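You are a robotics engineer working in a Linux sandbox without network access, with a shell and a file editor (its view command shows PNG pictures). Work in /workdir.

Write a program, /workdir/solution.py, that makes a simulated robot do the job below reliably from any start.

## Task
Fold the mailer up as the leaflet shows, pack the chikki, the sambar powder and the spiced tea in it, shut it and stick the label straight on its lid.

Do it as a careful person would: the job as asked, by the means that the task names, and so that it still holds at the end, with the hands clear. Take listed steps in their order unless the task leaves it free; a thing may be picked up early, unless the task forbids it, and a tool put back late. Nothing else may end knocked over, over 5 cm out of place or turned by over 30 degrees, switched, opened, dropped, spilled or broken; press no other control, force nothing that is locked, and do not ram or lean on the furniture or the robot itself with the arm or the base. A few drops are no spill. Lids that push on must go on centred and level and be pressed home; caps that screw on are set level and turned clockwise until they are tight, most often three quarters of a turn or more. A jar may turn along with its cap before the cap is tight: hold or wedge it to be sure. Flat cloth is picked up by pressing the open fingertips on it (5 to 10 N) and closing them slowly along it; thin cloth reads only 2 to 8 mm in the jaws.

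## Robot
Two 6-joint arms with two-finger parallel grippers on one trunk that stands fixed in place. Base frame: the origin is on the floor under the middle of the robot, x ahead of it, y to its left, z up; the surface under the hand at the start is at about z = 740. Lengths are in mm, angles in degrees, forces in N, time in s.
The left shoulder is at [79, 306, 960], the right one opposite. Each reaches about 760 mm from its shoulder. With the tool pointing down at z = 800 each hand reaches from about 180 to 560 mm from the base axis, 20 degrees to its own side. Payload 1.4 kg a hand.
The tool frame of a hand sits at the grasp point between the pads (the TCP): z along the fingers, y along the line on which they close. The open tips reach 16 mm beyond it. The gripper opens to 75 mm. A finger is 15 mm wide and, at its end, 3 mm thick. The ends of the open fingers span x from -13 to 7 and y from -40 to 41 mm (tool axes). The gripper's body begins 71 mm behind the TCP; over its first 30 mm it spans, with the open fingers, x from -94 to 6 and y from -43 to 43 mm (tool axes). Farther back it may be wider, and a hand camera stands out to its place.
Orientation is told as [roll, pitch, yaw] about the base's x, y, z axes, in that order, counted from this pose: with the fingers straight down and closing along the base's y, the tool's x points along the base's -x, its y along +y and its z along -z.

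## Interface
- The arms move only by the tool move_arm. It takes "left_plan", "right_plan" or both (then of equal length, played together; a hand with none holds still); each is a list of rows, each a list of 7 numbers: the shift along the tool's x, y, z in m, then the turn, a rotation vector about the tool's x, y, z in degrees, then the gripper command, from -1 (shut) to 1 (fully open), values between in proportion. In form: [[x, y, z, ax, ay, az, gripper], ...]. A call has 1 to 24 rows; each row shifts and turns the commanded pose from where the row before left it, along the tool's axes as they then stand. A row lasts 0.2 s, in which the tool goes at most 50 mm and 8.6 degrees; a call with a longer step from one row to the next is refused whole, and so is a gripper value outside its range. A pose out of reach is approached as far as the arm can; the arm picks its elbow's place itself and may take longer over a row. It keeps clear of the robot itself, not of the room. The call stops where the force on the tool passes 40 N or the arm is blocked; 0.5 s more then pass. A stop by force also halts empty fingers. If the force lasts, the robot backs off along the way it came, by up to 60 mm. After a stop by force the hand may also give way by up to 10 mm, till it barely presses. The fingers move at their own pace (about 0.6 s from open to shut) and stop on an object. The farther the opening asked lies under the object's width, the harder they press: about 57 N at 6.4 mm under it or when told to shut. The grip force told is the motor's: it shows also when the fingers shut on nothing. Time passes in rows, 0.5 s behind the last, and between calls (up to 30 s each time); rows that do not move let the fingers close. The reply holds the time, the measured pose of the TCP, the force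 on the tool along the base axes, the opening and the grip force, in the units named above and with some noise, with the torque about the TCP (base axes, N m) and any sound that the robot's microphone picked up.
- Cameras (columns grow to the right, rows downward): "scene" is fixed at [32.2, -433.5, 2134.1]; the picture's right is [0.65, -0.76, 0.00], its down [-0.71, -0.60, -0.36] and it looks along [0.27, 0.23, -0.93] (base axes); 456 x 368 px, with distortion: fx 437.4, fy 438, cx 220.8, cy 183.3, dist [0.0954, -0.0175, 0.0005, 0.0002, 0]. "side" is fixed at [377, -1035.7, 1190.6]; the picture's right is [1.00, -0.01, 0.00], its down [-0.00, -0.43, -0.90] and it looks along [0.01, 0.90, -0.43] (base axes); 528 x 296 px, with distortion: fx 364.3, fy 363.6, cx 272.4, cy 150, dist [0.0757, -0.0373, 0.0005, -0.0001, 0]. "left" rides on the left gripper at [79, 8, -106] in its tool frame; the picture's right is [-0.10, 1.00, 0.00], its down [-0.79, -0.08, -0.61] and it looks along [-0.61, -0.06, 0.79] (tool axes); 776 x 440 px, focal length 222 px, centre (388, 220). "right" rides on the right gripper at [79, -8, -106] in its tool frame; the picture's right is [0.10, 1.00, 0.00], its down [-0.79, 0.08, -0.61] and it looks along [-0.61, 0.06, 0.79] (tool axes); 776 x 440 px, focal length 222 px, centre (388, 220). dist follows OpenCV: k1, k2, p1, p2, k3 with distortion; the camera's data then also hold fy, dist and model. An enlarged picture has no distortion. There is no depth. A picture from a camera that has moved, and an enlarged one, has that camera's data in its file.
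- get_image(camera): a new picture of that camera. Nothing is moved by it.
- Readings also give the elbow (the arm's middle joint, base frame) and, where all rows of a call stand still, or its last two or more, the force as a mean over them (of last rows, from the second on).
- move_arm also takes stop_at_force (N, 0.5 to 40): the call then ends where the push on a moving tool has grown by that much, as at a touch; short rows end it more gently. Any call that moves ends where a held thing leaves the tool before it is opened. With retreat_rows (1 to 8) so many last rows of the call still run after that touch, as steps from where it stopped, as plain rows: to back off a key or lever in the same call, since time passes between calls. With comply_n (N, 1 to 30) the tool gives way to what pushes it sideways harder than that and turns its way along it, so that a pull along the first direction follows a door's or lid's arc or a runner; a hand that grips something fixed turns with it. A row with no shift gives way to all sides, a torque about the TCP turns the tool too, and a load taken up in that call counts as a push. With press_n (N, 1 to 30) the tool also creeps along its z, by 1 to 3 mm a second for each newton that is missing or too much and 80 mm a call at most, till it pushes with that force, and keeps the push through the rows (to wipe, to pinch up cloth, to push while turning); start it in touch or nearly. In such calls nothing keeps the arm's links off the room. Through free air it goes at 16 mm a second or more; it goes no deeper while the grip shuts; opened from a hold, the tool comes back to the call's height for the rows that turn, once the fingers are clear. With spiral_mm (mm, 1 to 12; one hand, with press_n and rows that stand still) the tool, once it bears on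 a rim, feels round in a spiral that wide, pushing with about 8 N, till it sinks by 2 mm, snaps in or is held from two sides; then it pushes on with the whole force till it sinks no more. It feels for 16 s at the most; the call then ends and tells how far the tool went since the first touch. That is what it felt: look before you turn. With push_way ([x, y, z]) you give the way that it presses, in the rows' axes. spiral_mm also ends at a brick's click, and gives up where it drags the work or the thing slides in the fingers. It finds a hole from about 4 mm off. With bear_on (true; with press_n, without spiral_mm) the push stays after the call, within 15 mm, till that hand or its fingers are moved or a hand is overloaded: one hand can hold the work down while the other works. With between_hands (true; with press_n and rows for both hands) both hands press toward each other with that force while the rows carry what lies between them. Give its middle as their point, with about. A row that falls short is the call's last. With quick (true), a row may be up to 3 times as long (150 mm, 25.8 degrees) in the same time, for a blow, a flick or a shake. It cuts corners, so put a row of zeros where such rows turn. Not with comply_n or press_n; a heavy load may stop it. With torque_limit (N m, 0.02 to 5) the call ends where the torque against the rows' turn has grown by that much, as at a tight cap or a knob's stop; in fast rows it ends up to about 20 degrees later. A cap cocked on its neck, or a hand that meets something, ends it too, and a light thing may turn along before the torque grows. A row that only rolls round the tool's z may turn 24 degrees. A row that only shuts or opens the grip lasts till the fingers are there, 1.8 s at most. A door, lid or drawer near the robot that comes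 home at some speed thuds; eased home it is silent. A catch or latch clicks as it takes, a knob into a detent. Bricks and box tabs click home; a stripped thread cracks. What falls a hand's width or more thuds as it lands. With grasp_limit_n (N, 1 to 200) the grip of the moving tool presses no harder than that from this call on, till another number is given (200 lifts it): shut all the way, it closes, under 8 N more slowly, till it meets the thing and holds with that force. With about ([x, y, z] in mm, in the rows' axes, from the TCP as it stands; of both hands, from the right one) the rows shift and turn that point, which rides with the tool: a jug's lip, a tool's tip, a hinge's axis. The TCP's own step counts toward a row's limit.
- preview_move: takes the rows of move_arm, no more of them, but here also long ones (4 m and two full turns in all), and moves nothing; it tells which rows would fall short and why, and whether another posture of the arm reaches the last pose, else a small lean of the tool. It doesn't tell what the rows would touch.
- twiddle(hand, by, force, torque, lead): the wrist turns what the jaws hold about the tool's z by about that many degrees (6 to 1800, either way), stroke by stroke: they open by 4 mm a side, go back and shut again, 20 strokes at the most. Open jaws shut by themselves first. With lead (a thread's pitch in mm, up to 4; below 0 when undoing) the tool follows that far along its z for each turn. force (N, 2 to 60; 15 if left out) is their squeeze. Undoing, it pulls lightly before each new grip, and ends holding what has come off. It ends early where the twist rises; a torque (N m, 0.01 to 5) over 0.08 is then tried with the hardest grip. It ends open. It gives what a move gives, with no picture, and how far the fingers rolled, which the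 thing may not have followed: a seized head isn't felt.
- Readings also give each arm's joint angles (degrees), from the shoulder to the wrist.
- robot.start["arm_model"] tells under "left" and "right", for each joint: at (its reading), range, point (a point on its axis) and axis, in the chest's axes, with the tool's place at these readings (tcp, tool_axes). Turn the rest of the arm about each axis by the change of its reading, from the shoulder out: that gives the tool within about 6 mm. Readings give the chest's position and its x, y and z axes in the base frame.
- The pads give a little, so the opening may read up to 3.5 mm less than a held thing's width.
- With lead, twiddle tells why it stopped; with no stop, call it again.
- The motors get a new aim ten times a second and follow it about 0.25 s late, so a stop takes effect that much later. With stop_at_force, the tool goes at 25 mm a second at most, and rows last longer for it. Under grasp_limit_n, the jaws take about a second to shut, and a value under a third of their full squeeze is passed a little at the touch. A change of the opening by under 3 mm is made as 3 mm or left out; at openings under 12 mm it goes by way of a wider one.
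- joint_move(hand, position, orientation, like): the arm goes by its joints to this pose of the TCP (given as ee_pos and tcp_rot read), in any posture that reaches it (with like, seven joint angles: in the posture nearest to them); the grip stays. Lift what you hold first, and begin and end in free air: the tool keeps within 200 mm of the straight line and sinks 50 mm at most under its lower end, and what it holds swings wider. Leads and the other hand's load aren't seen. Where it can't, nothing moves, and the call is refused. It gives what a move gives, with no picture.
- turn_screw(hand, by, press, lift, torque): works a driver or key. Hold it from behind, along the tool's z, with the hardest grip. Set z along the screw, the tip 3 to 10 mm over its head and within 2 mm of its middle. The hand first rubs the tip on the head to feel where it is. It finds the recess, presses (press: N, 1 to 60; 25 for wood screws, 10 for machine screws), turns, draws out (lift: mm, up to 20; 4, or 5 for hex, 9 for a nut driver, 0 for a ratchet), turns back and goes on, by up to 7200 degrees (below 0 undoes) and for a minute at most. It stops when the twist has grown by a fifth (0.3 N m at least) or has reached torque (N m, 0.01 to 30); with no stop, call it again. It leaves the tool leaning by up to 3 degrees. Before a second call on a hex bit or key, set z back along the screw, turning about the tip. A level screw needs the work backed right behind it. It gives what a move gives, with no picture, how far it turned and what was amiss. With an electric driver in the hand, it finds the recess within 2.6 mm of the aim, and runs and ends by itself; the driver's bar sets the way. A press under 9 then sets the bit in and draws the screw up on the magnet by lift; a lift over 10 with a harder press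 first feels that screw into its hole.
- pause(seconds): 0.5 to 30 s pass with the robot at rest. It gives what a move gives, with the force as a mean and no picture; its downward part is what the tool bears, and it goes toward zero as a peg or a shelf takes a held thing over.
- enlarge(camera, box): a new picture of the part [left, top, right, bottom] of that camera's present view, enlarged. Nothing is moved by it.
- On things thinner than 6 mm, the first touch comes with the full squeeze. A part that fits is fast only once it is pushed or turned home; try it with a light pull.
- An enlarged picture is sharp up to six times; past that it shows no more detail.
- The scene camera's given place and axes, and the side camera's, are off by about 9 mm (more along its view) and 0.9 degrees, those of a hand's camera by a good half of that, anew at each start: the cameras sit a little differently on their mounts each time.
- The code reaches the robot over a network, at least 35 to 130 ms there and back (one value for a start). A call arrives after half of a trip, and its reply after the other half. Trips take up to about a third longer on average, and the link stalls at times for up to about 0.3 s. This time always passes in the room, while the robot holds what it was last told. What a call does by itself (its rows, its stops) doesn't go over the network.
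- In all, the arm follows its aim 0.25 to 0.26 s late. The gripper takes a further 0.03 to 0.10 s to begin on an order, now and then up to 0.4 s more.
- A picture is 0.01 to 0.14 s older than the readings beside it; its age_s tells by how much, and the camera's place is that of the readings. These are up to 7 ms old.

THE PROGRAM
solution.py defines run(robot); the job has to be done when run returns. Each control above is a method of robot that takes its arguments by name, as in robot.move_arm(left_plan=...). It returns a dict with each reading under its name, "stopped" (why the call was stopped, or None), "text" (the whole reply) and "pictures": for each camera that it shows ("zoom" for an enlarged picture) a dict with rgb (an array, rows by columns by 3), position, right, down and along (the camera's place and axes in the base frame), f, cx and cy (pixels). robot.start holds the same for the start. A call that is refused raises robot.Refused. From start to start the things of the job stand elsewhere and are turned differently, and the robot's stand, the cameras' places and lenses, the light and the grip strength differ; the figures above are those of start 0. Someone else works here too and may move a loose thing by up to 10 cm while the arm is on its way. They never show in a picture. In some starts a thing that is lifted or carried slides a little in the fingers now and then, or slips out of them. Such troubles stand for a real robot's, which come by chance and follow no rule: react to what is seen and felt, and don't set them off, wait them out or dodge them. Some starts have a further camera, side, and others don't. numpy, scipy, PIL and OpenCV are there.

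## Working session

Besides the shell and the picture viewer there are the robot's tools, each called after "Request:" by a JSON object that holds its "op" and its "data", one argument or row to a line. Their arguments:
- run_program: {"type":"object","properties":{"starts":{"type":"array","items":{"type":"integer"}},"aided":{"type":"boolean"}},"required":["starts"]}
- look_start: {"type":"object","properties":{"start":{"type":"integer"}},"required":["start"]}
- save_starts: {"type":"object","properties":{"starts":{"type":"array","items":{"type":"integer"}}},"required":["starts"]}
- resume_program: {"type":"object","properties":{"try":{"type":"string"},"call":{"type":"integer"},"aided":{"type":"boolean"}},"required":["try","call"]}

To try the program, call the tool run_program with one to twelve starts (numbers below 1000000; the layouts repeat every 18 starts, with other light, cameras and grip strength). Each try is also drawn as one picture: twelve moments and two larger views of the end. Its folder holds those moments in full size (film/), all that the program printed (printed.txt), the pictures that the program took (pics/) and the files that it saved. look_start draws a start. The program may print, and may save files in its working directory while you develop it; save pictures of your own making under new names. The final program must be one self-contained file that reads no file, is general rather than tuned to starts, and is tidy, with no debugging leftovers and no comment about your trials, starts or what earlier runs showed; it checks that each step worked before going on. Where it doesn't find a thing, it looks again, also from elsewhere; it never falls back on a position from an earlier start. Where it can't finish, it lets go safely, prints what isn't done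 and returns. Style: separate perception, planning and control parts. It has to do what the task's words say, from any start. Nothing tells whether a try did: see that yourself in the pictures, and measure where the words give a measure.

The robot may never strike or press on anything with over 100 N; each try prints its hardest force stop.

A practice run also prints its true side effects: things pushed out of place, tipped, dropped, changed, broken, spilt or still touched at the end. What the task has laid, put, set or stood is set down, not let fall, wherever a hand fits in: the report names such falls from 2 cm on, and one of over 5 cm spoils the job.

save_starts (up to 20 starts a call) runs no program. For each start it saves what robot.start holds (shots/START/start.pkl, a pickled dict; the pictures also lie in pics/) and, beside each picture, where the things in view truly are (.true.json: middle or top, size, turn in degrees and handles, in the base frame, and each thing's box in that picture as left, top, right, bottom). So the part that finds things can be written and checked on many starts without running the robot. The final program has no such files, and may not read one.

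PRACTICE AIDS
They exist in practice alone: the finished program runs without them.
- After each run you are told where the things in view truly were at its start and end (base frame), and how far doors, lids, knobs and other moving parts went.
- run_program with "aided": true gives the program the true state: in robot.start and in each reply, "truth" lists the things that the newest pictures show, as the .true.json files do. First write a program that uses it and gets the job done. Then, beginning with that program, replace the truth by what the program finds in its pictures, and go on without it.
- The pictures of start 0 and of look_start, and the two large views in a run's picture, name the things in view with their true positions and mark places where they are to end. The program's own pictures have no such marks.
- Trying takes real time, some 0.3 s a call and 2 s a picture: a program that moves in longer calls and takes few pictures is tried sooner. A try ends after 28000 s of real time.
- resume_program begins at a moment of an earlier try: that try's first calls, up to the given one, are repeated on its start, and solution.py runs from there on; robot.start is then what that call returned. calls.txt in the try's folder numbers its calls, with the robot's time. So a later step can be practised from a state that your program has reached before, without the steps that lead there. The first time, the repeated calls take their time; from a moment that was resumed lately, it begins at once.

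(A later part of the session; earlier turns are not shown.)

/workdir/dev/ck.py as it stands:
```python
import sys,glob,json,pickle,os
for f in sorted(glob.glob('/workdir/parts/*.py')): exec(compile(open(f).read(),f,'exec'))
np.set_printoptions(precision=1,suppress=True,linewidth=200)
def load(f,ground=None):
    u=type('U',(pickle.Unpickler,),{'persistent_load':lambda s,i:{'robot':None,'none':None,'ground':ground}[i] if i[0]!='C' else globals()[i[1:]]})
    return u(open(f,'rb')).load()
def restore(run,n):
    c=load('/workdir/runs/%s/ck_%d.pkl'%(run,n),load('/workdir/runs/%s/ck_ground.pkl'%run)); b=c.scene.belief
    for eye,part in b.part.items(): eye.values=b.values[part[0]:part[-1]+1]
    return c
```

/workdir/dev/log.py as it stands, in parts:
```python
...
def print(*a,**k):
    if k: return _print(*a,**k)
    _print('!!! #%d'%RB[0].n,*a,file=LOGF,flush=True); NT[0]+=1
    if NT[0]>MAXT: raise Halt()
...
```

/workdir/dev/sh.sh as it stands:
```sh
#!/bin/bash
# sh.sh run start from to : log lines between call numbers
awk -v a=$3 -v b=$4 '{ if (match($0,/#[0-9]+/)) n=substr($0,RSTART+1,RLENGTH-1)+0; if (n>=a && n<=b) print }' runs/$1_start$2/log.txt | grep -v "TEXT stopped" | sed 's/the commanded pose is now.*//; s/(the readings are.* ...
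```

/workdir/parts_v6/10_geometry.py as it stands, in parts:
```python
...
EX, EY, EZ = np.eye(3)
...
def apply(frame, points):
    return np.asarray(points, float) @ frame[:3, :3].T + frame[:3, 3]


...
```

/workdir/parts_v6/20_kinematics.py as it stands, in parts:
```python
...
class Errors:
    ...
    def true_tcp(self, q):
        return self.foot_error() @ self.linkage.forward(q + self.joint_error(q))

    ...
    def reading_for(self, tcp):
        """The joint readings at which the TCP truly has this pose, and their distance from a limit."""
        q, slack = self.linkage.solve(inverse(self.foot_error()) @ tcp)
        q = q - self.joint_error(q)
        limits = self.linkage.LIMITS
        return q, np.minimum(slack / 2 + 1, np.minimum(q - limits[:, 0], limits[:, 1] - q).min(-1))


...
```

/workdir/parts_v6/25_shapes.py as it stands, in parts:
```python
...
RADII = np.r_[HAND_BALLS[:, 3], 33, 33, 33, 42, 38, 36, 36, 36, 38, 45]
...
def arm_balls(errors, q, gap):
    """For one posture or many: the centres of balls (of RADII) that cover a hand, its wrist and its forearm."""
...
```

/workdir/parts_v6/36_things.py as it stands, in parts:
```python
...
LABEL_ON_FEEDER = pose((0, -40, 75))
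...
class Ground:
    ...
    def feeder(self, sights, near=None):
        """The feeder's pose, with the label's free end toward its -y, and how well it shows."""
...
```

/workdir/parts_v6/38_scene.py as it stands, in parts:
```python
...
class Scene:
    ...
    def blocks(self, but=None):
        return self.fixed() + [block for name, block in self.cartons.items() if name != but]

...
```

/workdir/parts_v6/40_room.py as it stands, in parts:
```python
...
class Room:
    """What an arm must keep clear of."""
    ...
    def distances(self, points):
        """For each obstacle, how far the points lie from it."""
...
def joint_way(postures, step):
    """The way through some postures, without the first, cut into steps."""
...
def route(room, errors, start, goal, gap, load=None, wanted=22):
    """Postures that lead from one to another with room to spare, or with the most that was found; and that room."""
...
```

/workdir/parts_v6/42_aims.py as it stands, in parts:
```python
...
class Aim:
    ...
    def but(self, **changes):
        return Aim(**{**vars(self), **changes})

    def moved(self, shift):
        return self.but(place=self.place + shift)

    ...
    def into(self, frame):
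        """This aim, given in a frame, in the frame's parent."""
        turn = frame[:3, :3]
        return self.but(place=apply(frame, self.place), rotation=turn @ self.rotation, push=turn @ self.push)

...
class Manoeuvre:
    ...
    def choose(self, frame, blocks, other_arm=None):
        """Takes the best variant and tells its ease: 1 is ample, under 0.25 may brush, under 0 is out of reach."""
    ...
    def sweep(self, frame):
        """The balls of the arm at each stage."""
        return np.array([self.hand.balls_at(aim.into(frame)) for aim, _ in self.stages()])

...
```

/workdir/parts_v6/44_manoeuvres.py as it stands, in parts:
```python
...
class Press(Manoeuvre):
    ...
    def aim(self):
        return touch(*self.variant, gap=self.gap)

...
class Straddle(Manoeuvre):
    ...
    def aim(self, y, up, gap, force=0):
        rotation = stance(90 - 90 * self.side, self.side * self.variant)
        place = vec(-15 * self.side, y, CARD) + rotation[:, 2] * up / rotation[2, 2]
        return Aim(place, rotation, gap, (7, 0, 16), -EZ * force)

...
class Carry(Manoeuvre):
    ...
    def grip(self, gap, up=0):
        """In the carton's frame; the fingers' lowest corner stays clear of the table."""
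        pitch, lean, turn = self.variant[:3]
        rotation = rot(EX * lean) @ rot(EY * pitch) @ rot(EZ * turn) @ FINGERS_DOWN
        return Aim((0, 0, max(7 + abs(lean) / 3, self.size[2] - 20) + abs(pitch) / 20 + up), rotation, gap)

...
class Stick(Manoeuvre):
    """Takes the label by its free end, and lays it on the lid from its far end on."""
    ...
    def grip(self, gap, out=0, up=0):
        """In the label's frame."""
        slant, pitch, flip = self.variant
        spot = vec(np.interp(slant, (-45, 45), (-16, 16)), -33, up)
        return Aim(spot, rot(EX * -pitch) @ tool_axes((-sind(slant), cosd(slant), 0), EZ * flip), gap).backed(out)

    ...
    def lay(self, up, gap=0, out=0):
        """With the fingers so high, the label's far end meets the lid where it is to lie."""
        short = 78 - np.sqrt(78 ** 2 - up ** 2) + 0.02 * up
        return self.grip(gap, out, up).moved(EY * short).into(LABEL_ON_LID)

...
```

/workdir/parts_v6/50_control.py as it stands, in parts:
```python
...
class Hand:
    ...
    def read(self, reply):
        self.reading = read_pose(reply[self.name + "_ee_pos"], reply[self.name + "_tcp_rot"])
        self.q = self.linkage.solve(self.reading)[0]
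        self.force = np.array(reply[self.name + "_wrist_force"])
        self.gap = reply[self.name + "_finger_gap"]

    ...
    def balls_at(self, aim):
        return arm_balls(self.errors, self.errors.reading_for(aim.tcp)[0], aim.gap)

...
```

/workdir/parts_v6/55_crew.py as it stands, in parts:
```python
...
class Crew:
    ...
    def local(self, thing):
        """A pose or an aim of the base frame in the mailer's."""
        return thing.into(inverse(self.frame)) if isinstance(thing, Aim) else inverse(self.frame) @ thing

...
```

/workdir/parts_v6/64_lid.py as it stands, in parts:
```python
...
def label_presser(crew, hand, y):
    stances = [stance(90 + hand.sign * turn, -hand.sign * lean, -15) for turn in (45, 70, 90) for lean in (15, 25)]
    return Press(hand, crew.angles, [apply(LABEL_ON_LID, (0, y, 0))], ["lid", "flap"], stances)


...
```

```bash
cd /workdir && cat > /tmp/a.py <<'E'
exec(open('/workdir/dev/ck.py').read())
c=restore('091_start13',599)
print(c.right.q, c.right.aim_q, c.left.q)
c=restore('091_start13',584)
scene=c.scene
src=c.local(scene.feeder@LABEL_ON_FEEDER)
st=Stick(c.right,c.angles,src)
pin=label_presser(c,c.left,28); c.choose(pin)
print(c.choose(st,pin.sweep(c.frame)),st.variant)
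h=c.right
for name,a in (('grip',st.grip(0,0,70).moved(EY*12).into(src)),('lay58+25',st.lay(58).moved(EZ*25)),('lay58',st.lay(58)),('lay12',st.lay(12)),('lay12o',st.lay(12,12,50))):
    q,m=h.errors.reading_for(a.into(c.frame).tcp); print(name,q,m,a.place)
oa=pin.aim().moved((-c.left.sign*20,17,50)).but(gap=75)
ob=c.left.balls_at(oa.into(c.frame))
room=Room(c.frame,c.angles,scene.blocks(),ob)
q0=h.errors.reading_for(st.grip(0,0,70).moved(EY*12).into(src).into(c.frame).tcp)[0]; q1=h.errors.reading_for(st.lay(58).moved(EZ*25).into(c.frame).tcp)[0]
way,r=route(room,h.errors,q0,q1,0.3,st.load()); print(way,r)
for q in joint_way([q0]+way,10):
    b=arm_balls(h.errors,q,0.3); d={k:(v-RADII).min() for k,v in room.distances(b).items()}; k=min(d,key=d.get)
    dl={k:v.min() for k,v in room.distances(apply(h.errors.true_tcp(q),st.load())).items()}; kl=min(dl,key=dl.get)
    print(q,h.errors.true_tcp(q)[:3,3],k,'%.0f'%d[k],kl,'%.0f'%dl[kl])
E
python3 /tmp/a.py; sed -n 585,600p runs/091_start13/calls.txt | cut -c1-200
```

```text
[ 13.1   9.5 112.5  54.   17.2 -74.3] [ 13.3  10.3 112.4  53.4  17.2 -74.6] [-10.3  11.7 111.   58.7 -12.4  79.5]
0.44862097977472576 (-15, 35, -1)
grip [ 20.6  45.2  86.1  -0.4 -30.7 -71.8] 46.189793249970364 [215.5 289.  145.6]
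lay58+25 [ 66.7  42.   84.3  49.5 -53.3 -11.8] 34.73689815283431 [  4.7  -6.  149. ]
lay58 [ 66.7  44.4  86.1  45.3 -53.3 -11.8] 34.7347947568055 [  4.7  -6.  124. ]
lay12 [ 70.1  49.4  88.7  42.5 -53.3  -5.9] 34.70074253512268 [  4.7 -31.8  78. ]
lay12o [ 75.6  48.7  82.9  57.1 -52.7   3.9] 30.88514483681675 [ -8.3 -71.4 105.7]
[array([ 26.2,  25.4,  81.6,  26.6, -34.7, -67.1]), array([ 40.6,  19.5, 100.7,  45.1, -53.2, -30.4]), array([ 70.8,  40. ,  75.7,  66. , -53.3,  -4.6]), array([ 66.7,  42. ,  84.3,  49.5, -53.3, -11.8])] -27.000036239624023
[ 22.5  38.6  84.6   8.6 -32.1 -70.2] [ 620.6 -213.2  944.2] other arm 28 ('thing', 0) 79
[ 24.3  32.   83.1  17.6 -33.4 -68.7] [ 600.1 -205.1  995.1] other arm 32 ('thing', 0) 130
[ 26.2  25.4  81.6  26.6 -34.7 -67.1] [ 573.5 -201.  1044.2] other arm 40 other arm 165
[ 31.   23.5  88.   32.8 -40.9 -54.9] [ 523.1 -191.3 1014.2] other arm 10 other arm 141
[ 35.8  21.5  94.4  38.9 -47.  -42.6] [ 472.8 -188.   994. ] other arm -21 other arm 133
[ 40.6  19.5 100.7  45.1 -53.2 -30.4] [ 425.6 -189.9  982.7] other arm -6 other arm 115
[ 46.6  23.6  95.7  49.3 -53.2 -25.2] [ 416.8 -144.8  976.6] other arm -24 other arm 67
[ 52.6  27.7  90.7  53.4 -53.2 -20.1] [ 401.9 -100.8  969.7] other arm -25 other arm 19
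[ 58.7  31.8  85.7  57.6 -53.2 -14.9] [381.4 -58.8 962.2] other arm -25 other arm -4
[ 64.7  35.9  80.7  61.8 -53.3  -9.8] [355.4 -19.7 954.1] other arm -21 other arm -8
[ 70.8  40.   75.7  66.  -53.3  -4.6] [324.4  15.9 945.4] other arm -24 other arm -5
[ 68.7  41.   80.   57.8 -53.3  -8.2] [339.4  11.4 920.1] other arm -9 other arm -6
[ 66.7  42.   84.3  49.5 -53.3 -11.8] [353.5   4.3 895.9] other arm -3 other arm -0
585 1136.1 s move_arm
586 1139.3 s move_arm
587 1139.4 s get_image
588 1140.6 s move_arm
589 1141.8 s move_arm
590 1143.4 s move_arm
591 1147.6 s move_arm
592 1150.1 s move_arm
593 1150.2 s get_image
594 1154.8 s move_arm
595 1157.4 s move_arm
596 1160.7 s move_arm
597 1160.8 s get_image
598 1161.5 s get_image
599 1163.4 s move_arm
600 1167.6 s move_arm
```

```bash
cd /workdir && grep '!!!\|END\|CRASH\|GUARD' runs/087_start*/log.txt | cut -c10-200; cat parts/46_layout.py
```

```text
start0/log.txt:!!! #327 Failed: rolling a side wall. Not done: fold the side walls; pack the cartons; shut the lid; stick the label straight on the lid.
start0/log.txt:END #330 t609 cpu65 E(392 -22 -86) T(401 -20 -87 t0) front=85/84 back=92/72 lid=-24/-24 fe+=85/84 be+=75/73 o+=51/51 t+=42/33 i+=65/72 fe-=83/84 be-=74/71 w-=7/9 i-=16/15 label
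start10/log.txt:!!! #298 Failed: rolling a side wall. Not done: fold the side walls; pack the cartons; shut the lid; stick the label straight on the lid.
start10/log.txt:END #301 t566 cpu66 E(372 8 -92) T(371 12 -92 t0) front=83/83 back=92/71 lid=-24/-24 flap=-9/-8 fe+=85/84 be+=74/72 o+=51/51 t+=41/33 i+=66/72 fe-=83/84 be-=69/70 w-=8/10 i-=2
start12/log.txt:!!! #230 moving the chikki aside: no hand reaches it
start12/log.txt:!!! #236 moving the chikki aside: no hand reaches it
start12/log.txt:!!! #240 moving the chikki aside: no hand reaches it
start12/log.txt:!!! #244 moving the chikki aside: no hand reaches it
start12/log.txt:!!! #407 Failed: rolling a side wall. Not done: fold the side walls; pack the cartons; shut the lid; stick the label straight on the lid.
start12/log.txt:END #410 t769 cpu90 E(348 8 -90) T(341 6 -91 t0) front=84/82 back=91/70 lid=-25/-25 fe+=83/84 be+=76/72 w+=-3/0 o+=50/51 t+=45/44 i+=67/66 fe-=83/84 be-=70/71 w-=10/12 i-=17/1
start13/log.txt:!!! #336 Failed: rolling a side wall. Not done: fold the side walls; pack the cartons; shut the lid; stick the label straight on the lid.
start13/log.txt:END #339 t641 cpu59 E(414 16 -89) T(410 27 -87 t0) front=88/86 back=92/74 lid=-29/-29 fe+=85/85 be+=72/74 w+=7/10 o+=50/51 t+=42/32 i+=63/72 fe-=82/84 be-=73/71 i-=18/15 label
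start14/log.txt:!!! #145 bringing the mailer within reach: there is no way to shove it
start14/log.txt:!!! #154 folding the front wall: stopped in row 9 (right hand): the arm was blocked (arm near the robot's body); the commanded pose is now the measured one
start14/log.txt:!!! #165 folding the front wall: the arm doesn't get to its aim
start14/log.txt:!!! #450 Failed: rolling a side wall. Not done: fold the side walls; pack the cartons; shut the lid; stick the label straight on the lid.
start14/log.txt:END #453 t838 cpu115 E(379 107 -74) T(388 111 -75 t0) front=85/84 back=92/91 lid=-22/-21 fe+=83/85 be+=69/70 o+=50/50 t+=47/41 i+=69/70 fe-=85/84 be-=69/67 w-=10/14 i-=18/15 l
start16/log.txt:!!! #167 folding an ear: the fingers shut on nothing
start16/log.txt:!!! #178 bringing the mailer within reach: there is no room for the hand
start16/log.txt:!!! #182 bringing the mailer within reach: there is no room for the hand
start16/log.txt:!!! #186 bringing the mailer within reach: there is no room for the hand
start16/log.txt:!!! #190 bringing the mailer within reach: there is no room for the hand
start16/log.txt:!!! #205 folding an ear: the fingers shut on nothing
start16/log.txt:!!! #212 bringing the mailer within reach: there is no room for the hand
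start16/log.txt:END #212 t434 cpu79 E(241 22 -68) T(254 16 -69 t0) base=12/0 front=95/88 back=48/37 lid=8/8 fe+=-25/-12 i+=11/15 fe-=12/17 w-=42/38 o-=-5/0 i-=17/14 label T(495 -246 815 y-94 
start2/log.txt:!!! #330 Failed: rolling a side wall. Not done: fold the side walls; pack the cartons; shut the lid; stick the label straight on the lid.
start2/log.txt:END #333 t636 cpu74 E(343 68 -92) T(357 60 -94 t0) front=88/85 back=92/72 lid=-30/-30 fe+=89/86 be+=74/73 o+=51/51 t+=43/36 i+=68/72 fe-=82/84 be-=72/70 w-=9/10 i-=18/15 label 
start4/log.txt:!!! #342 Failed: rolling a side wall. Not done: fold the side walls; pack the cartons; shut the lid; stick the label straight on the lid.
start4/log.txt:END #345 t655 cpu73 E(346 77 -91) T(352 81 -90 t0) front=86/83 back=92/64 lid=-27/-26 flap=-8/-8 fe+=85/84 be+=73/71 o+=51/51 t+=44/38 i+=67/71 fe-=82/84 be-=70/70 w-=11/12 i-=
start5/log.txt:!!! #351 Failed: rolling a side wall. Not done: fold the side walls; pack the cartons; shut the lid; stick the label straight on the lid.
start5/log.txt:END #354 t701 cpu74 E(335 35 -91) T(331 27 -93 t0) front=86/84 back=92/73 lid=-27/-26 flap=-4/-6 fe+=85/84 be+=73/74 o+=50/51 t+=44/36 i+=66/72 fe-=82/84 be-=73/71 w-=8/10 i-=1
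start6/log.txt:!!! #356 Failed: rolling a side wall. Not done: fold the side walls; pack the cartons; shut the lid; stick the label straight on the lid.
start6/log.txt:END #359 t693 cpu73 E(353 142 -58) T(354 135 -59 t0) front=87/85 back=91/71 lid=-29/-27 flap=-6/-5 fe+=84/85 be+=72/72 w+=9/9 o+=50/50 t+=44/36 i+=65/72 fe-=83/84 be-=69/67 i-=
start7/log.txt:!!! #41 moving the spiced tea aside: the fingers shut on nothing
start7/log.txt:!!! #388 Failed: rolling a side wall. Not done: fold the side walls; pack the cartons; shut the lid; stick the label straight on the lid.
start7/log.txt:END #391 t714 cpu72 E(349 37 -91) T(342 41 -90 t0) front=84/82 back=92/60 lid=-30/-28 fe+=85/84 be+=72/72 o+=51/51 t+=44/37 i+=66/69 fe-=81/84 be-=69/70 w-=12/13 i-=20/16 label
start9/log.txt:!!! #328 rolling a side wall: stopped in row 2 (right hand): the force on the tool passed its limit at 44 N (the readings are from after the stop); the commanded pose is now th
start9/log.txt:!!! #334 Failed: rolling a side wall. Not done: fold the side walls; pack the cartons; shut the lid; stick the label straight on the lid.
start9/log.txt:END #336 t652 cpu73 E(339 -13 -108) T(340 -12 -108 t0) front=83/85 back=56/54 lid=-14/-10 fe+=90/94 be+=72/70 o+=51/53 t+=40/21 i+=53/71 fe-=82/83 be-=70/70 w-=15/17 i-=16/17 l


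# ============================================================================
# Planning: where on the table the work is done, and how things get there
# ============================================================================

AHEAD = pose((370, 0, 0), rot(EZ * -90))  # square before the robot, where most steps have room
FLAT = dict.fromkeys(NAMES, 0.0)
STARTED = {**FLAT, "front": 13, ("inner", 1): 14, ("inner", -1): 14}
FRONT_UP = {**STARTED, "front": 84, "back": 16, "lid": -16}
WALLS_UP = {**FLAT, **dict.fromkeys(walls(1) + walls(-1) + ["back"], 90)}
LID_UP = {**WALLS_UP, "lid": 3}
WINGS_IN = {**LID_UP, ("wing", 1): 90, ("wing", -1): 90}


def foresee_front_and_back(left, right):
    """The steps that fold these walls, each as the manoeuvres that can do it, with the mailer as it will then be."""
    levers = [[Lever(hand, FLAT, name) for hand in (left, right)] for name in ("front", "back", ("inner", 1), ("inner", -1))]
    return [[LiftBack(left, FRONT_UP), LiftBack(right, FRONT_UP)], [PushOver(right, STARTED)],
            [Straddle(left, FRONT_UP), Straddle(right, FRONT_UP)], *levers]


def foresee_sides(left, right, angles):
    """Likewise the steps that fold the ears and the side walls, from these angles on."""
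    found, folded = [], {**angles, **dict.fromkeys(ears(1) + ears(-1), 80)}
    for hand in (left, right):
        side = -hand.sign
        found += [EarFold(hand, dict(angles), name) for name in ears(side)]
        found += [Scoop(hand, folded), Roll(hand, {**folded, **strip_shape(side, 52, 16, 14)})]
    return [[each] for each in found + [EarGrip(left, folded, ("back ear", -1))]]


def foresee_lid(left, right, angles):
    """Likewise the steps that close the lid."""
    found = [Shut(right, {**WINGS_IN, "flap": 66}), LidFold(right, WINGS_IN, "flap")]
    for hand in (left, right):
        wing = "wing", -hand.sign
        found += [WingRoll(hand, {**LID_UP, wing: 62}), LidFold(hand, LID_UP, wing)]
    return [[LidRaise(left, dict(angles)), LidRaise(right, dict(angles))]] + [[each] for each in found]


def rim_points(frame, angles):
    """Points along the edges of the mailer's panels."""
    frames = (frame @ all_placed(angles))[BLANK.panel[::4]]
    return np.einsum("nij,nj->ni", frames[:, :3, :3], BLANK.points[::4]) + frames[:, :3, 3]


def elbow_room(frame, angles, blocks):
    """How far the mailer is from the nearest block."""
    points = np.maximum(rim_points(frame, angles), (-np.inf, -np.inf, frame[2, 3] + 40))
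    return min(block.distance(points).min() for block in blocks)


def remoteness(a, b):
    """About how far the mailer's parts go between two poses."""
    change = difference(a, b)
    return np.hypot(np.linalg.norm(change[:2]), 2.6 * change[5])


def choose_place(steps, frame, angles, ground, blocks, depth, bearable):
    """The pose at which these steps have most room; the present one if that is worse by no more than is bearable.

    depth: how far behind the table's edge the middle of the base is to lie.
    """
    def hardship(candidate, limit=np.inf):
        total = (max(depth - ground.inside(apply(candidate, [(-98, 0, 0), (98, 0, 0)])).min(), 0) / 25) ** 2
        total += (max(15 - elbow_room(candidate, angles, blocks), 0) / 15) ** 2
        total += remoteness(frame, candidate) / 1500 + remoteness(AHEAD, candidate) / 500
        for manoeuvres in steps:
            if total < limit:
                total += max(1 - best_of(manoeuvres, candidate, blocks)[0], 0) ** 2
        return total

    def placed_at(place):
        return pose((*place[:2], frame[2, 3]), rot(EZ * place[2]))

    best, least = vec(*frame[:2, 3], heading(frame[:, 0])), hardship(frame)
    present = least
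    if present < bearable + remoteness(AHEAD, frame) / 1000:
        return frame
    for place in itertools.product((350, 390), (20, -40, 80, 140), (-90, -75)):
        total = hardship(placed_at(place), least)
        if total < least:
            best, least = vec(*place), total
    for size in (30, 30, 15, 15):
        for way in np.vstack([np.diag((1, 1, 0.3)), -np.diag((1, 1, 0.3))]):
            total = hardship(placed_at(best + way * size), least)
            if total < least:
                best, least = best + way * size, total
    return frame if present < least + bearable else placed_at(best)


# Corners in the flat blank's outline: where a fingertip sits in each, and the ways it can push there
NOTCHES = [(vec(s * 156, e * 65.5, 0), np.array([(-s, 0, 0), (0, -e, 0)])) for s in SIDES for e in SIDES]
NOTCHES += [(vec(s * 88.5, 236.5, 0), np.array([(-s, 0, 0), (-0.33 * s, -0.94, 0)])) for s in SIDES]
NOTCHES += [(vec(s * 112, 126, 0), np.array([(-0.57 * s, 0.82, 0), (-0.08 * s, -1, 0)])) for s in SIDES]
NOTCHES += [(vec(0, -116, 0), np.array([(0.7, 0.7, 0), (-0.7, 0.7, 0)]))]


class Nudge(Manoeuvre):
    """A fingertip in a notch of the flat blank, which it pushes along through a move."""

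    touched, working = ["table"] + NAMES, 14

    def __init__(self, hand, notch, move):
        super().__init__(hand, FLAT)
        (self.spot, self.ways), self.move = notch, move

    def variants(self):
        return STANCES

    def cost(self):
        return 1.5 * (1 + self.variant[2, 2])

    def place(self, part, back=0):
        return apply(blend(np.eye(4), self.move, part), self.spot - unit(self.ways.sum(0)) * back)

    def aim(self, part, back=0, up=0):
        return touch(self.place(part, back) + EZ * up, self.variant)

    def stages(self):
        return [(Aim(place + EZ * 4, self.variant, 0, (0, 0, 14)), {}) for place in self.places]

    def tabulate(self):
        self.places = [self.place(0, 16), self.place(0.5), self.place(1)]
        return super().tabulate()


def can_push(notches, move):
    """Whether fingertips in these notches can overcome the blank's friction all through a move."""
    def wrenches(points, forces):
        return np.c_[forces[:, :2], np.cross(points, forces)[:, 2] / 150]

    pushes = np.vstack([wrenches(spot, ways @ rot(EZ * slip)) for spot, ways in notches for slip in (-6, 6)])
    change = difference(np.eye(4), move)
    for part in (0, 1):
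        sliding = change[:3] @ rot(change[3:] * part) + np.cross(np.radians(change[3:]), BLANK.inside)
        forces, missing = nnls(pushes.T, wrenches(BLANK.inside, units(sliding)).mean(0))
        if missing > 0.02 or forces.sum() > 2.5:
            return False
    return True


def plan_shove(hands, frame, goal, ground, blocks):
    """The two hands' parts in the shove that gets the flat blank nearest to a goal; None if there is none."""
    shifts = [(0, 0, 0)] + [vec(cosd(way), sind(way), 0) * far for far in (25, 55) for way in range(0, 360, 45)]
    ends = [shifted(blend(frame, goal, part), shift) for part in (1, 0.75, 0.55, 0.4, 0.25) for shift in shifts]
    wanted = min(elbow_room(frame, FLAT, blocks) - 1, elbow_room(goal, FLAT, blocks) - 1, 10)
    for end in sorted(ends, key=lambda each: remoteness(each, goal)):
        move, way = inverse(frame) @ end, [blend(frame, end, part) for part in (0, 0.25, 0.5, 0.75, 1)]
        if (abs(heading(move[:, 0])) > 62 or remoteness(end, goal) > 0.9 * remoteness(frame, goal)
                or min(elbow_room(each, FLAT, blocks) for each in way) < wanted):
            continue
        usable = [index for index, (spot, _) in enumerate(NOTCHES)
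                  if min(ground.inside(apply(each, spot)) for each in way) > 25]
        pairs = [pair for pair in itertools.permutations(usable, 2) if can_push([NOTCHES[i] for i in pair], move)]
        nudges = {(hand, i): Nudge(hand, NOTCHES[i], move) for pair in pairs for hand, i in zip(hands, pair)}
        eases = {key: nudge.choose(frame, blocks) - nudge.cost() for key, nudge in nudges.items()}
        for pair in sorted(pairs, key=lambda pair: -min(eases[key] for key in zip(hands, pair)))[:4]:
            one, other = (nudges[key] for key in zip(hands, pair))
            if min(one.choose(frame, blocks), other.choose(frame, blocks, one.sweep(frame))) > 0.45:
                return one, other
    return None


def needed_ground(ground, frames, angles, balls):
    """How far each cell of the table is from what the mailer and the arms need of it near the top."""
    taken = np.zeros(ground.bare.shape, np.uint8)
    low = balls[..., 2] - RADII < ground.level + 38
    spots = [(centre, radius + 10) for centre, radius in zip(balls[low], np.broadcast_to(RADII, low.shape)[low])]
    for frame in frames:
        points = np.vstack([rim_points(frame, angles), apply(frame, BLANK.inside[::3])])
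        spots += [(point, 16) for point in points]
    for centre, radius in spots:
        cv2.circle(taken, ground.cell(centre)[::-1].tolist(), int(radius / ground.CELL + 0.5), 1, -1)
    return cv2.distanceTransform(1 - taken, cv2.DIST_L2, 5) * ground.CELL


def spare_spots(ground, free, hand, blocks):
    """Poses for a carton on bare table that isn't needed, where this hand reaches it well."""
    reach = ground.points - hand.linkage.foot * (1, 1, 0)
    room = np.min([free - 12, ground.bare - 12, *(block.distance(ground.points + EZ * 5) - 30 for block in blocks)], 0)
    comfort = (np.abs(np.linalg.norm(reach[..., :2], axis=-1) - 340) + 0.3 * np.abs(reach[..., 1])
               + 20 * np.maximum(50 - room, 0) + 5 * np.maximum(260 - ground.points[..., 0], 0))
    spots = []
    for _ in range(3):
        cell = np.unravel_index(comfort.argmin(), comfort.shape)
        spots += [pose(ground.points[cell] + EZ, rot(EZ * (heading(reach[cell]) + turn))) for turn in (0, 180)]
        comfort[np.linalg.norm(ground.points - ground.points[cell], axis=-1) < 40] = np.inf
    return spots
```

```bash
cd /workdir && grep '==\|!!!' runs/087_start16/log.txt | cut -c1-150; dev/sh.sh 087 16 128 175 | cut -c1-200
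```

```text
== #0 t0 cpu1 survey
== #8 t8 cpu4 calibrate L
== #15 t25 cpu6 calibrate R
== #22 t41 cpu14 shove 
== #33 t62 cpu15 start_panel i+
== #43 t84 cpu16 start_panel i-
== #53 t105 cpu17 start_panel front
== #63 t127 cpu18 fold_front
== #84 t164 cpu20 start_panel back
== #96 t192 cpu21 fold_back
== #135 t256 cpu36 pick_up spiced tea 
== #142 t280 cpu38 set_down 
== #148 t290 cpu38 drag Straddle 
== #157 t308 cpu39 fold_ear R fe+
!!! #167 folding an ear: the fingers shut on nothing
== #178 t364 cpu56 fold_ear R fe+
== #178 t364 cpu57 drag Straddle 
!!! #178 bringing the mailer within reach: there is no room for the hand
== #182 t377 cpu60 drag Straddle 
!!! #182 bringing the mailer within reach: there is no room for the hand
== #186 t382 cpu62 drag Straddle 
!!! #186 bringing the mailer within reach: there is no room for the hand
== #190 t386 cpu65 drag Straddle 
!!! #190 bringing the mailer within reach: there is no room for the hand
!!! #205 folding an ear: the fingers shut on nothing
== #212 t434 cpu78 fold_ear R fe+
== #212 t434 cpu79 drag Straddle 
!!! #212 bringing the mailer within reach: there is no room for the hand
 #128 look R True q0.78/72 d [-0.3 0.2 -0.2] E(335 11 -86) T(351 4 -86 t0) 
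 #129 go L [-102.6 5.9 92.2] e [2.1 -6.1 -0.3] trim [0. -6.2 -3.2] F [2.8 6.1 6.5] g2.0 back=135 be-=-2 lid=-46
 #130 look R True q0.69/45 d [-0.1 -0.1 -0.1] E(335 10 -86) T(351 4 -86 t0) 
 #132 go L [-105. 95.4 103.2] e [-1.9 -0.1 -1.6] trim [0. 0. 0.] F [-0.2 -7. 0.2] g2.0 back=80 w-=0 lid=-25
 #133 go L [-147.4 110.6 124.9] e [2. 11.6 -5.6] trim [0. 0. 0.] F [2.7 -5.7 -0.8] g34.0 back=72 w-=10
 #135 look L True q0.73/182 d [4.1 0.4 -0.9] E(336 12 -85) T(351 4 -86 t0) 
 -> E(336 12 -85) T(351 4 -86 t0) front=86/90 back=73/72 lid=-25/-24 fe+=-4/-5 i+=15/14 fe-=-5/-5 w-=10/10 i-=14/14
 place (350 80 -90) EarFolR 0.49
== #135 t256 cpu36 pick_up spiced tea 
 carry R 1.23 (-30,0,0,25,(405 19 70)) 1.7robot 1.8robot 2.6t0 3.3robot
 #136 go R [35.6 -56.8 127.6] e [-0.3 0.3 1.3] trim [0. 0. 0.] F [0.7 -0.1 -1.1] g23.9 front=84 o-=0
 #138 look R True q0.76/261 d [-2.2 -0.4 -0.4] E(335 11 -85) T(351 4 -86 t0) 
 sharpen True (346 -309 37) spiced T(352 -316 751 y-145 t0)
 #139 go R [319.6 -17.8 36.3] e [-0.3 -3.1 -1.9] trim [0.3 2.5 1.5] F [-0.5 -1.2 1.5] g75.1 i+=15 t+=-1
 #140 go R [319.6 -17.8 8.3] e [0.8 -0.2 0.8] trim [-0.2 2.6 1.1] F [1. -0.6 1.5] g75.1 
 #141 go R [319.6 -17.8 8.3] e [0.5 -1.5 -1.] trim [-0.2 2.6 1.1] F [-0.1 -0.5 1.3] g46.6 
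 #141 grip 46.6
 #142 go R [319.6 -17.8 68.3] e [0.7 1.9 0.9] trim [-0.2 2.6 1.1] F [0.5 -1. -2.9] g46.6 
 -> sambar T(335 400 751 y62 t0) chikki T(584 -456 749 y71 t0) spiced T(354 -317 813 y-145 t0)
== #142 t280 cpu38 set_down 
 #144 go R [405.3 19. 37.4] e [0.9 -3.2 -3.3] trim [-0.7 2.6 2.7] F [0.5 -0.4 -0.6] g46.6 
 #145 go R [405.3 19. 9.4] e [-1.9 -1.7 -1.] trim [-0.7 2.6 2.7] F [-0.3 0. 0.5] g46.6 
 #146 go R [402.2 10.6 24.9] e [-0.1 2.4 2.5] trim [-0.7 2.6 2.7] F [0.7 1.9 -1.1] g52.9 
 #147 go R [388. -27.9 96.] e [-0.2 1.9 1.5] trim [-0.7 2.6 2.7] F [0.6 2. -1.4] g52.4 
 -> sambar T(335 400 751 y62 t0) chikki T(584 -456 749 y71 t0) spiced T(394 -398 751 y163 t0)
 #148 look R True q0.70/126 d [0. 0.7 -0.2] E(336 12 -85) T(351 4 -86 t0) 
 find True spiced tea (388 -388 165) spiced T(394 -398 751 y163 t0)
== #148 t290 cpu38 drag Straddle 
 choose Straddle R 0.74 22 
 #150 look R True q0.76/172 d [-1.2 0.7 -0.3] E(335 11 -85) T(351 4 -86 t0) 
 #151 go R [1.2 -45. 43.] e [3.3 -1.1 -1.6] trim [0. 0. 0.] F [0.1 0.2 1.] g75.1 
 #152 go R [-15. -52. 3.] e [7.4 -2.3 -1.1] trim [0. 0. 0.] F [3.3 -2.5 4.6] g74.9 
 #153 go R [-15. -59. 3.] e [2.5 3.1 0.2] trim [0. 0. 0.] F [-3.2 2.4 1.] g2.0 front=89 back=69
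 #154 go R [-87.3 -36.7 3.] e [26.6 -20.9 2.9] trim [-16. 16. 0.] F [9.4 -5.7 6.2] g2.2 front=95 o-=2 back=74 lid=-29
 #155 go R [-87.3 -36.7 3.] e [18.1 -14.7 0.7] trim [-16. 16. 0.] F [5.3 -4.1 7.3] g2.2 front=97 back=78 w-=6 lid=-33
 #156 go R [32.4 -60.5 128.5] e [-15.6 15.2 1.8] trim [-16. 16. 0.] F [-0.6 0.4 -2.5] g24.1 front=84 o-=0 back=74 w-=13 lid=-22
 #157 look R True q0.77/195 d [-13.9 2.8 -0.6] E(346 69 -95) T(360 53 -97 t0) 
 -> E(346 69 -95) T(360 53 -97 t0) front=83/84 back=73/74 lid=-24/-22 fe+=-4/-5 i+=14/15 fe-=-5/-5 be-=-3/-1 w-=11/13 i-=14/14
== #157 t308 cpu39 fold_ear R fe+
 choose EarFold R 0.46 (20,1,144) 0.6J6 0.5J6 2.2front 0.9w+ 0.9lid 0.8w+ 1.0lid 0.8J4 0.6J4
 choose Press L 1.30 ([-140. -40. 3.],t12>150,c-61) 
 #160 go L [-140. -40. 11.] e [-0.3 49.3 13.3] trim [0.2 -16. -10.7] F [-3.5 5.1 7.2] g2.7 front=82 fe-=28 back=26 be-=1 w-=77 lid=4
 #161 go L [-140. -40. 3.] e [-2.8 48.5 8.2] trim [0.2 -16. -10.7] F [-6.4 2.9 29.] g2.9 w-=75 lid=0
 #164 look R False q0.24/167 d [0. 0. 0.] E(346 69 -95) T(252 20 -62 t26) front=83/66 back=73/26 lid=-24/0 fe+=-4/-13 fe-=-5/28 w-=11/75
 #165 go R [146.8 -68.8 66.1] e [-7. 12.1 8.4] trim [5.6 -9.6 -6.7] F [0.9 1.2 3.8] g27.0 front=65 fe+=-15
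 #166 go R [135.4 -67.3 33.1] e [-14. 24. 14.4] trim [12.6 -16. -13.9] F [1.1 6.5 9.9] g26.6 fe+=-20
 #167 go R [135.4 -67.3 33.1] e [-12.7 13.1 12.3] trim [12.6 -16. -13.9] F [0.8 4.6 12.7] g0.0 fe+=-25
!!! #167 folding an ear: the fingers shut on nothing
 #168 go R [158.3 -70.3 104.2] e [7.8 -10.1 -10.4] trim [12.6 -16. -13.9] F [-1.9 3.6 -3.] g0.0 fe+=-20
 #169 go L [-152.6 -32.8 76.4] e [-0.1 -17.1 -11.6] trim [0.2 -16. -10.7] F [-0.7 -2.7 -1.9] g24.7 front=67 t-=-2 fe+=-12 w-=38 lid=8
 park L
 park R
 #173 look L False q0.09/214 d [0. 0. 0.] E(346 69 -95) T(255 16 -68 t21) front=83/67 back=73/32 lid=-24/8 fe+=-4/-12 fe-=-5/28 w-=11/38
 #174 look R False q0.32/239 d [0. 0. 0.] E(346 69 -95) T(255 16 -68 t21) front=83/67 back=73/32 lid=-24/8 fe+=-4/-12 fe-=-5/28 w-=11/38
```

```bash
cd /workdir && grep '==\|!!!\|place\|plan_shove\|things' runs/087_start14/log.txt | cut -c1-250; dev/sh.sh 087 14 140 185 | cut -c1-200
```

```text
== #0 t0 cpu1 survey
== #8 t8 cpu4 calibrate L
== #15 t25 cpu6 calibrate R
   things sambar(354 336 67) sambar T(368 337 751 y66 t0) chikki(299 -397 14) chikki T(308 -394 749 y10 t0) spiced(550 -396 169) spiced T(561 -397 751 y-14 t0) feeder (450 -256 -109) label  T(458 -254 777 y-110 t0) edge (186 0 2) leaflet (623 262 14)
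   place (320 65 -93) LiftBaR -0.00 PushOvR -0.24 LeverL 0.18 LeverL 0.24
   plan_shove ('(310 43 -91)', [(array([-112.,  126.]), 't0>-180,c180'), (array([112., 126.]), 't0>-180,c-60')])
== #22 t40 cpu12 pick_up sambar powder 
== #28 t55 cpu13 set_down 
== #34 t65 cpu14 shove 
   plan_shove ('(320 65 -93)', [(array([-156. ,   65.5]), 't0>-180,c180'), (array([156. , -65.5]), 't12>90,c-20')])
== #45 t82 cpu19 shove 
== #56 t99 cpu20 start_panel i+
== #68 t123 cpu22 start_panel i+
== #79 t144 cpu23 start_panel i-
== #90 t169 cpu24 start_panel front
   place (321 68 -110)
   plan_shove ('(321 68 -110)', [(array([-156. ,  -65.5]), 't0>-180,c-160'), (array([156. ,  65.5]), 't0>-180,c-60')])
== #90 t169 cpu29 shove 
== #111 t214 cpu31 fold_front
   place (348 13 -106)
   plan_shove ('(330 24 -106)', [(array([-156. ,  -65.5]), 't0>-180,c180'), (array([156. ,  65.5]), 't0>-180,c60')])
== #111 t214 cpu36 shove 
   plan_shove ('(330 31 -106)', [(array([-156. ,  -65.5]), 't0>-180,c180'), (array([112., 126.]), 't0>-180,c-20')])
== #123 t238 cpu43 shove 
   plan_shove ('(330 31 -106)', [(array([-156. ,  -65.5]), 't0>-180,c180'), (array([112., 126.]), 't0>-180,c-20')])
== #134 t256 cpu51 shove 
   plan_shove None
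!!! #145 bringing the mailer within reach: there is no way to shove it
!!! #154 folding the front wall: stopped in row 9 (right hand): the arm was blocked (arm near the robot's body); the commanded pose is now the measured one
== #160 t298 cpu57 fold_front
   place (345 20 -105)
!!! #165 folding the front wall: the arm doesn't get to its aim
== #171 t317 cpu61 fold_front
   place (345 20 -105)
== #194 t356 cpu63 start_panel back
== #208 t391 cpu65 fold_back
   place (298 48 -88)
== #208 t391 cpu66 drag Straddle 
== #258 t470 cpu74 fold_back
   place (390 110 -66) ScoopL 0.33 RollL 0.58 EarFolR 0.31 ScoopR -0.66
== #284 t508 cpu86 pick_up sambar powder 
== #291 t534 cpu87 set_down 
== #297 t542 cpu87 drag Straddle 
== #306 t556 cpu88 fold_ear R fe+
== #320 t590 cpu92 fold_ear R be+
   place (371 126 -67) EarFolR 0.58
== #330 t612 cpu94 fold_ear L fe-
== #345 t648 cpu98 fold_ear L be-
== #360 t681 cpu101 raise_side R
== #378 t716 cpu105 roll_side R
== #401 t753 cpu107 roll_side R
== #426 t790 cpu111 roll_side R
!!! #450 Failed: rolling a side wall. Not done: fold the side walls; pack the cartons; shut the lid; stick the label straight on the lid.
 #140 go R [127.4 130.3 10.] e [2.9 -0.1 -1.5] trim [-2.3 0.1 1.2] F [-0.7 0.7 -0.2] g0.0 
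 #144 look L True q0.84/272 d [2.7 3. -0.1] E(331 35 -105) T(341 38 -105 t0) 
 #145 look R True q0.85/359 d [0.4 -0.2 -0.3] E(331 35 -105) T(341 38 -105 t0) 
 -> E(331 35 -105) T(341 38 -105 t0) front=13/13 i+=10/11 i-=15/14
 plan_shove None
!!! #145 bringing the mailer within reach: there is no way to shove it
 park L
 park R
 #148 look L True q0.76/317 d [1.1 -0. -0.1] E(331 36 -105) T(341 38 -105 t0) front=13/13
 #149 look R True q0.73/365 d [-2.2 -0.9 0.5] E(331 35 -105) T(341 38 -105 t0) front=13/13
 recovered E(331 35 -105) T(341 38 -105 t0) front=13/13 i+=10/11 i-=15/14
 choose PushOver R 0.44 (30,10) 0.5robot 1.8robot 2.4fe+
 choose Press L 1.23 ([-50. 85. 3.],t40>-180,c180) 
 #151 go L [-50. 85. 11.] e [0.6 -0.9 -1.2] trim [-0.4 0.7 0.9] F [-0.9 1. 0.8] g74.8 
 #152 go L [-50. 85. 3.] e [-2.5 -4.3 -2.9] trim [-0.4 0.7 0.9] F [-0. -0.2 17.7] g74.8 
#153 STOP move_arm ['right_plan'] stopped in row 9 (right hand): the arm was blocked (arm near the robot's body); 
!!! #154 folding the front wall: stopped in row 9 (right hand): the arm was blocked (arm near the robot's body); 
 #155 go R [59.3 -84. 134.7] e [-1. 1.5 1.3] trim [0. 0. 0.] F [-0.5 0.3 -1.] g74.8 
 #156 go L [-95. 85. 61.6] e [-0.9 -0.5 -2.3] trim [-0.4 0.7 0.9] F [0.7 0.6 -1.2] g74.8 
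 park L
 park R
 #159 look L True q0.70/358 d [0.4 0.6 -0.1] E(331 35 -105) T(341 37 -105 t0) front=13/13
 #160 look R True q0.69/397 d [-0.9 0.7 0.1] E(330 35 -105) T(341 37 -105 t0) front=13/13
 recovered E(330 35 -105) T(341 37 -105 t0) front=13/13 i+=10/11 i-=16/14
== #160 t298 cpu57 fold_front
 place (345 20 -105)
 choose PushOver R 0.42 (30,10) 0.5robot 1.8robot 2.4fe+
 choose Press L 1.23 ([-50. 85. 3.],t40>-180,c180) 
 #162 go L [-50. 85. 11.] e [-5.6 -6.4 -6.5] trim [4.5 5.1 5.2] F [0.3 1.1 1.2] g74.8 
 #163 go L [-50. 85. 3.] e [-2.3 -0.8 -3.1] trim [4.5 5.1 5.2] F [-0.2 -2.3 17.5] g74.7 
!!! #165 folding the front wall: the arm doesn't get to its aim
 #166 go R [52.7 -98.8 129.8] e [1.7 -0.6 -0.] trim [0. 0. 0.] F [0.9 0.4 -1.7] g74.8 
 #167 go L [-95. 85. 61.6] e [0.2 3.9 -1.5] trim [4.5 5.1 5.2] F [-0. -0.2 -1.6] g74.8 
 park L
 park R
 #170 look L True q0.69/351 d [-0.2 -0.1 -0.1] E(331 35 -105) T(342 37 -105 t0) front=13/13
 #171 look R True q0.69/398 d [-0.2 0.9 0.] E(330 35 -105) T(342 37 -105 t0) front=13/13
 recovered E(330 35 -105) T(342 37 -105 t0) front=13/13 i+=10/11 i-=15/14
== #171 t317 cpu61 fold_front
 place (345 20 -105)
 choose PushOver R 0.41 (30,10) 0.4robot 1.7robot 2.5fe+
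 choose Press L 1.23 ([-50. 85. 3.],t40>-180,c180) 
 #174 go L [-50. 85. 11.] e [-0.4 -1.8 -2.] trim [0.3 1.5 1.6] F [-0.3 -2.8 3.] g74.8 
 #175 go L [-50. 85. 3.] e [-1.5 -1.8 -2.5] trim [0.3 1.5 1.6] F [-0.6 1.8 15.8] g74.8 
 #177 look R True q0.83/181 d [-0.6 0.5 0.] E(330 34 -105) T(342 37 -105 t0) 
 #178 go R [6.9 -129.5 11.4] e [6.1 6.8 -1.4] trim [-4.9 -5.5 1.2] F [-0.1 -0.4 0.4] g74.8 
 #179 go R [6.9 -129.6 1.4] e [0.9 7.3 8.3] trim [-4.9 -5.5 1.2] F [0.2 -0.1 0.3] g74.8 
 #180 go R [6.9 -117.6 1.3] e [2.6 4. 8.5] trim [-4.9 -5.5 1.2] F [2.1 -7.2 0.9] g75.0 
 #181 go R [6.9 -111.2 18.5] e [2.5 4.3 10.] trim [-6.4 -8. -4.8] F [0.5 -4.6 -2.1] g75.0 front=31
 #182 go R [6.9 -97.5 35.3] e [2.5 -5.4 1.5] trim [-7.9 -4.8 -5.7] F [1.4 -5.8 -2.] g70.4 back=2 front=36
 #183 go R [5.7 -78.7 44.5] e [2.9 -7.5 2.5] trim [-9.6 -0.3 -7.2] F [3.4 -5.4 0.9] g53.1 back=0 front=57
 #184 go R [15. -60.2 46.5] e [-9.5 19.7 6.4] trim [-3.9 -12.1 -11.1] F [-0.8 -3.2 1.7] g34.6 front=105
 #185 go R [15. -46.5 44.7] e [-8.8 13.4 4.8] trim [1.4 -16. -13.9] F [1.1 -5.7 -0.7] g26.2 front=115
```

```bash
cd /workdir && grep '==\|!!!\|place\|plan_shove\|things\|carry' runs/087_start12/log.txt | cut -c1-350; grep 'things' runs/087_start*/log.txt | cut -c10-330
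```

```text
== #0 t0 cpu1 survey
== #8 t9 cpu4 calibrate L
== #15 t26 cpu6 calibrate R
   things sambar(555 444 29) sambar T(554 445 751 y28 t0) chikki(457 -234 -106) chikki T(450 -237 749 y-107 t0) spiced(372 -133 1) spiced T(365 -136 751 y0 t0) feeder (577 -213 -96) label  T(567 -217 777 y-99 t0) edge (225 0 0) leaflet (765 186 4)
   place (350 80 -75) LeverL 0.58
   plan_shove ('(347 84 -29)', [(array([-88.5, 236.5]), 't0>-180,c-140'), (array([   0., -116.]), 't24>139,c-121')])
== #22 t41 cpu13 pick_up sambar powder 
   carry L 1.25 (-20,0,0,25,(80 380 1)) 2.7reach 2.4reach 2.5robot 3.7robot
== #28 t57 cpu14 set_down 
== #34 t67 cpu15 pick_up spiced tea 
   carry R 1.28 (-10,0,0,25,(-265 -354 -36)) 1.9t0 3.2t0 2.3t0 4.0J4
== #40 t78 cpu16 set_down 
== #46 t87 cpu17 shove 
   plan_shove ('(350 80 -75)', [(array([-88.5, 236.5]), 't0>-180,c-60'), (array([156. , -65.5]), 't0>-180,c-60')])
== #57 t105 cpu21 shove 
== #68 t122 cpu22 start_panel i+
== #81 t156 cpu23 start_panel i-
== #92 t181 cpu24 start_panel front
== #102 t203 cpu25 fold_front
== #123 t240 cpu27 fold_front
== #137 t262 cpu28 fold_front
== #151 t284 cpu29 start_panel back
== #163 t314 cpu31 fold_back
== #204 t379 cpu37 fold_back
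   place (350 5 -90) EarFolL 0.60 EarFolR 0.60
== #230 t420 cpu52 pick_up chikki 
   carry R -1.00 (-30,0,0,25,(516 -125 49)) -2.3t0 -2.5t0 2.1robot 2.7robot
!!! #230 moving the chikki aside: no hand reaches it
== #236 t442 cpu55 pick_up chikki 
   carry R -1.00 (-30,0,0,25,(518 -127 49)) -2.3t0 -2.5t0 2.1robot 2.7robot
!!! #236 moving the chikki aside: no hand reaches it
== #240 t447 cpu58 pick_up chikki 
   carry R -1.00 (-30,0,0,25,(519 -128 49)) -2.3t0 -2.5t0 2.1robot 2.7robot
!!! #240 moving the chikki aside: no hand reaches it
== #244 t452 cpu61 pick_up chikki 
   carry R -1.00 (-30,0,0,25,(518 -127 49)) -2.3t0 -2.5t0 2.1robot 2.7robot
!!! #244 moving the chikki aside: no hand reaches it
== #248 t456 cpu64 pick_up spiced tea 
   carry R 1.30 (0,0,0,25,(492 -107 54)) 1.9t0 2.6t0 2.8i+ 2.8J4
== #254 t471 cpu65 set_down 
== #260 t479 cpu66 drag Straddle 
== #269 t496 cpu66 fold_ear R fe+
== #284 t534 cpu70 fold_ear R be+
== #295 t556 cpu72 fold_ear L fe-
== #310 t594 cpu76 fold_ear L be-
== #325 t626 cpu80 raise_side R
== #343 t662 cpu83 roll_side R
== #368 t701 cpu85 roll_side R
== #383 t723 cpu87 roll_side R
!!! #407 Failed: rolling a side wall. Not done: fold the side walls; pack the cartons; shut the lid; stick the label straight on the lid.
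start0/log.txt:   things sambar(375 279 73) sambar T(387 283 751 y-107 t0) chikki(456 -541 19) chikki T(466 -539 749 y-163 t0) spiced(390 -353 51) spiced T(400 -350 751 y-130 t0) feeder (605 -308 -77) label  T(614 -310 777 y-78 t0) edge (255 0 0) leaflet (762 139 10)
start10/log.txt:   things sambar(373 328 -2) sambar T(370 331 751 y179 t0) chikki(373 -519 41) chikki T(373 -516 749 y-139 t0) spiced(295 -306 23) spiced T(294 -304 751 y-154 t0) feeder (586 -302 -73) label  T(581 -300 777 y-74 t0) edge (222 0 0) leaflet (770 -29 -2)
start12/log.txt:   things sambar(555 444 29) sambar T(554 445 751 y28 t0) chikki(457 -234 -106) chikki T(450 -237 749 y-107 t0) spiced(372 -133 1) spiced T(365 -136 751 y0 t0) feeder (577 -213 -96) label  T(567 -217 777 y-99 t0) edge (225 0 0) leaflet (765 186 4)
start13/log.txt:   things sambar(545 368 -10) sambar T(532 389 751 y172 t0) chikki(460 -401 100) chikki T(467 -385 749 y-79 t0) spiced(413 -191 23) spiced T(414 -177 751 y25 t0) feeder (708 -238 -93)  edge (318 0 -2) leaflet (854 135 0)
start14/log.txt:   things sambar(354 336 67) sambar T(368 337 751 y66 t0) chikki(299 -397 14) chikki T(308 -394 749 y10 t0) spiced(550 -396 169) spiced T(561 -397 751 y-14 t0) feeder (450 -256 -109) label  T(458 -254 777 y-110 t0) edge (186 0 2) leaflet (623 262 14)
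start16/log.txt:   things sambar(314 406 65) sambar T(335 400 751 y62 t0) chikki(578 -442 -105) chikki T(584 -456 749 y71 t0) spiced(345 -310 36) spiced T(352 -316 751 y-145 t0) feeder (528 -239 -92) label  T(533 -248 777 y-94 t0) edge (150 0 0) leaflet (704 27 0)
start2/log.txt:   things sambar(437 429 77) sambar T(458 418 751 y-103 t0) chikki(418 -281 -39) chikki T(422 -293 749 y-40 t0) spiced(245 -190 -24) spiced T(253 -197 751 y-26 t0) feeder (574 -215 -69) label  T(576 -233 777 y-72 t0) edge (150 0 0) leaflet (649 276 4)
start4/log.txt:   things sambar(541 391 -84) sambar T(544 401 751 y-81 t0) chikki(396 -361 48) chikki T(410 -355 749 y-132 t0) spiced(340 -234 43) spiced T(351 -229 751 y-136 t0) feeder (585 -234 -78) label  T(595 -228 777 y-80 t0) edge (261 0 -1) leaflet (789 163 2)
start5/log.txt:   things sambar(368 506 -101) sambar T(371 499 751 y-101 t0) chikki(315 -258 4) chikki T(305 -264 749 y180 t0) spiced(352 -155 -36) spiced T(342 -162 751 y143 t0) feeder (596 -129 -62) label  T(584 -145 777 y-65 t0) edge (225 0 1) leaflet (744 321 4)
start6/log.txt:   things sambar(275 367 -87) sambar T(282 369 751 y-91 t0) chikki(271 -290 -85) chikki T(264 -294 749 y94 t0) spiced(574 -144 -112) spiced T(569 -153 751 y-112 t0) feeder (467 -288 -80) label  T(455 -297 777 y-82 t0) edge (150 0 0) leaflet (729 244 2)
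start7/log.txt:   things sambar(591 293 130) sambar T(580 301 751 y-51 t0) chikki(604 -354 25) chikki T(601 -348 749 y-152 t0) spiced(485 -159 -30) spiced T(480 -154 751 y-28 t0) feeder (616 -174 -84) label  T(607 -169 777 y-84 t0) edge (270 0 -1) leaflet (805 184 6)
start9/log.txt:   things sambar(587 440 1) sambar T(586 450 751 y4 t0) chikki(523 -256 94) chikki T(529 -251 749 y-88 t0) spiced(403 -241 7) spiced T(407 -238 751 y9 t0) feeder (625 -89 -126)  edge (216 0 -1) leaflet (746 297 0)
```

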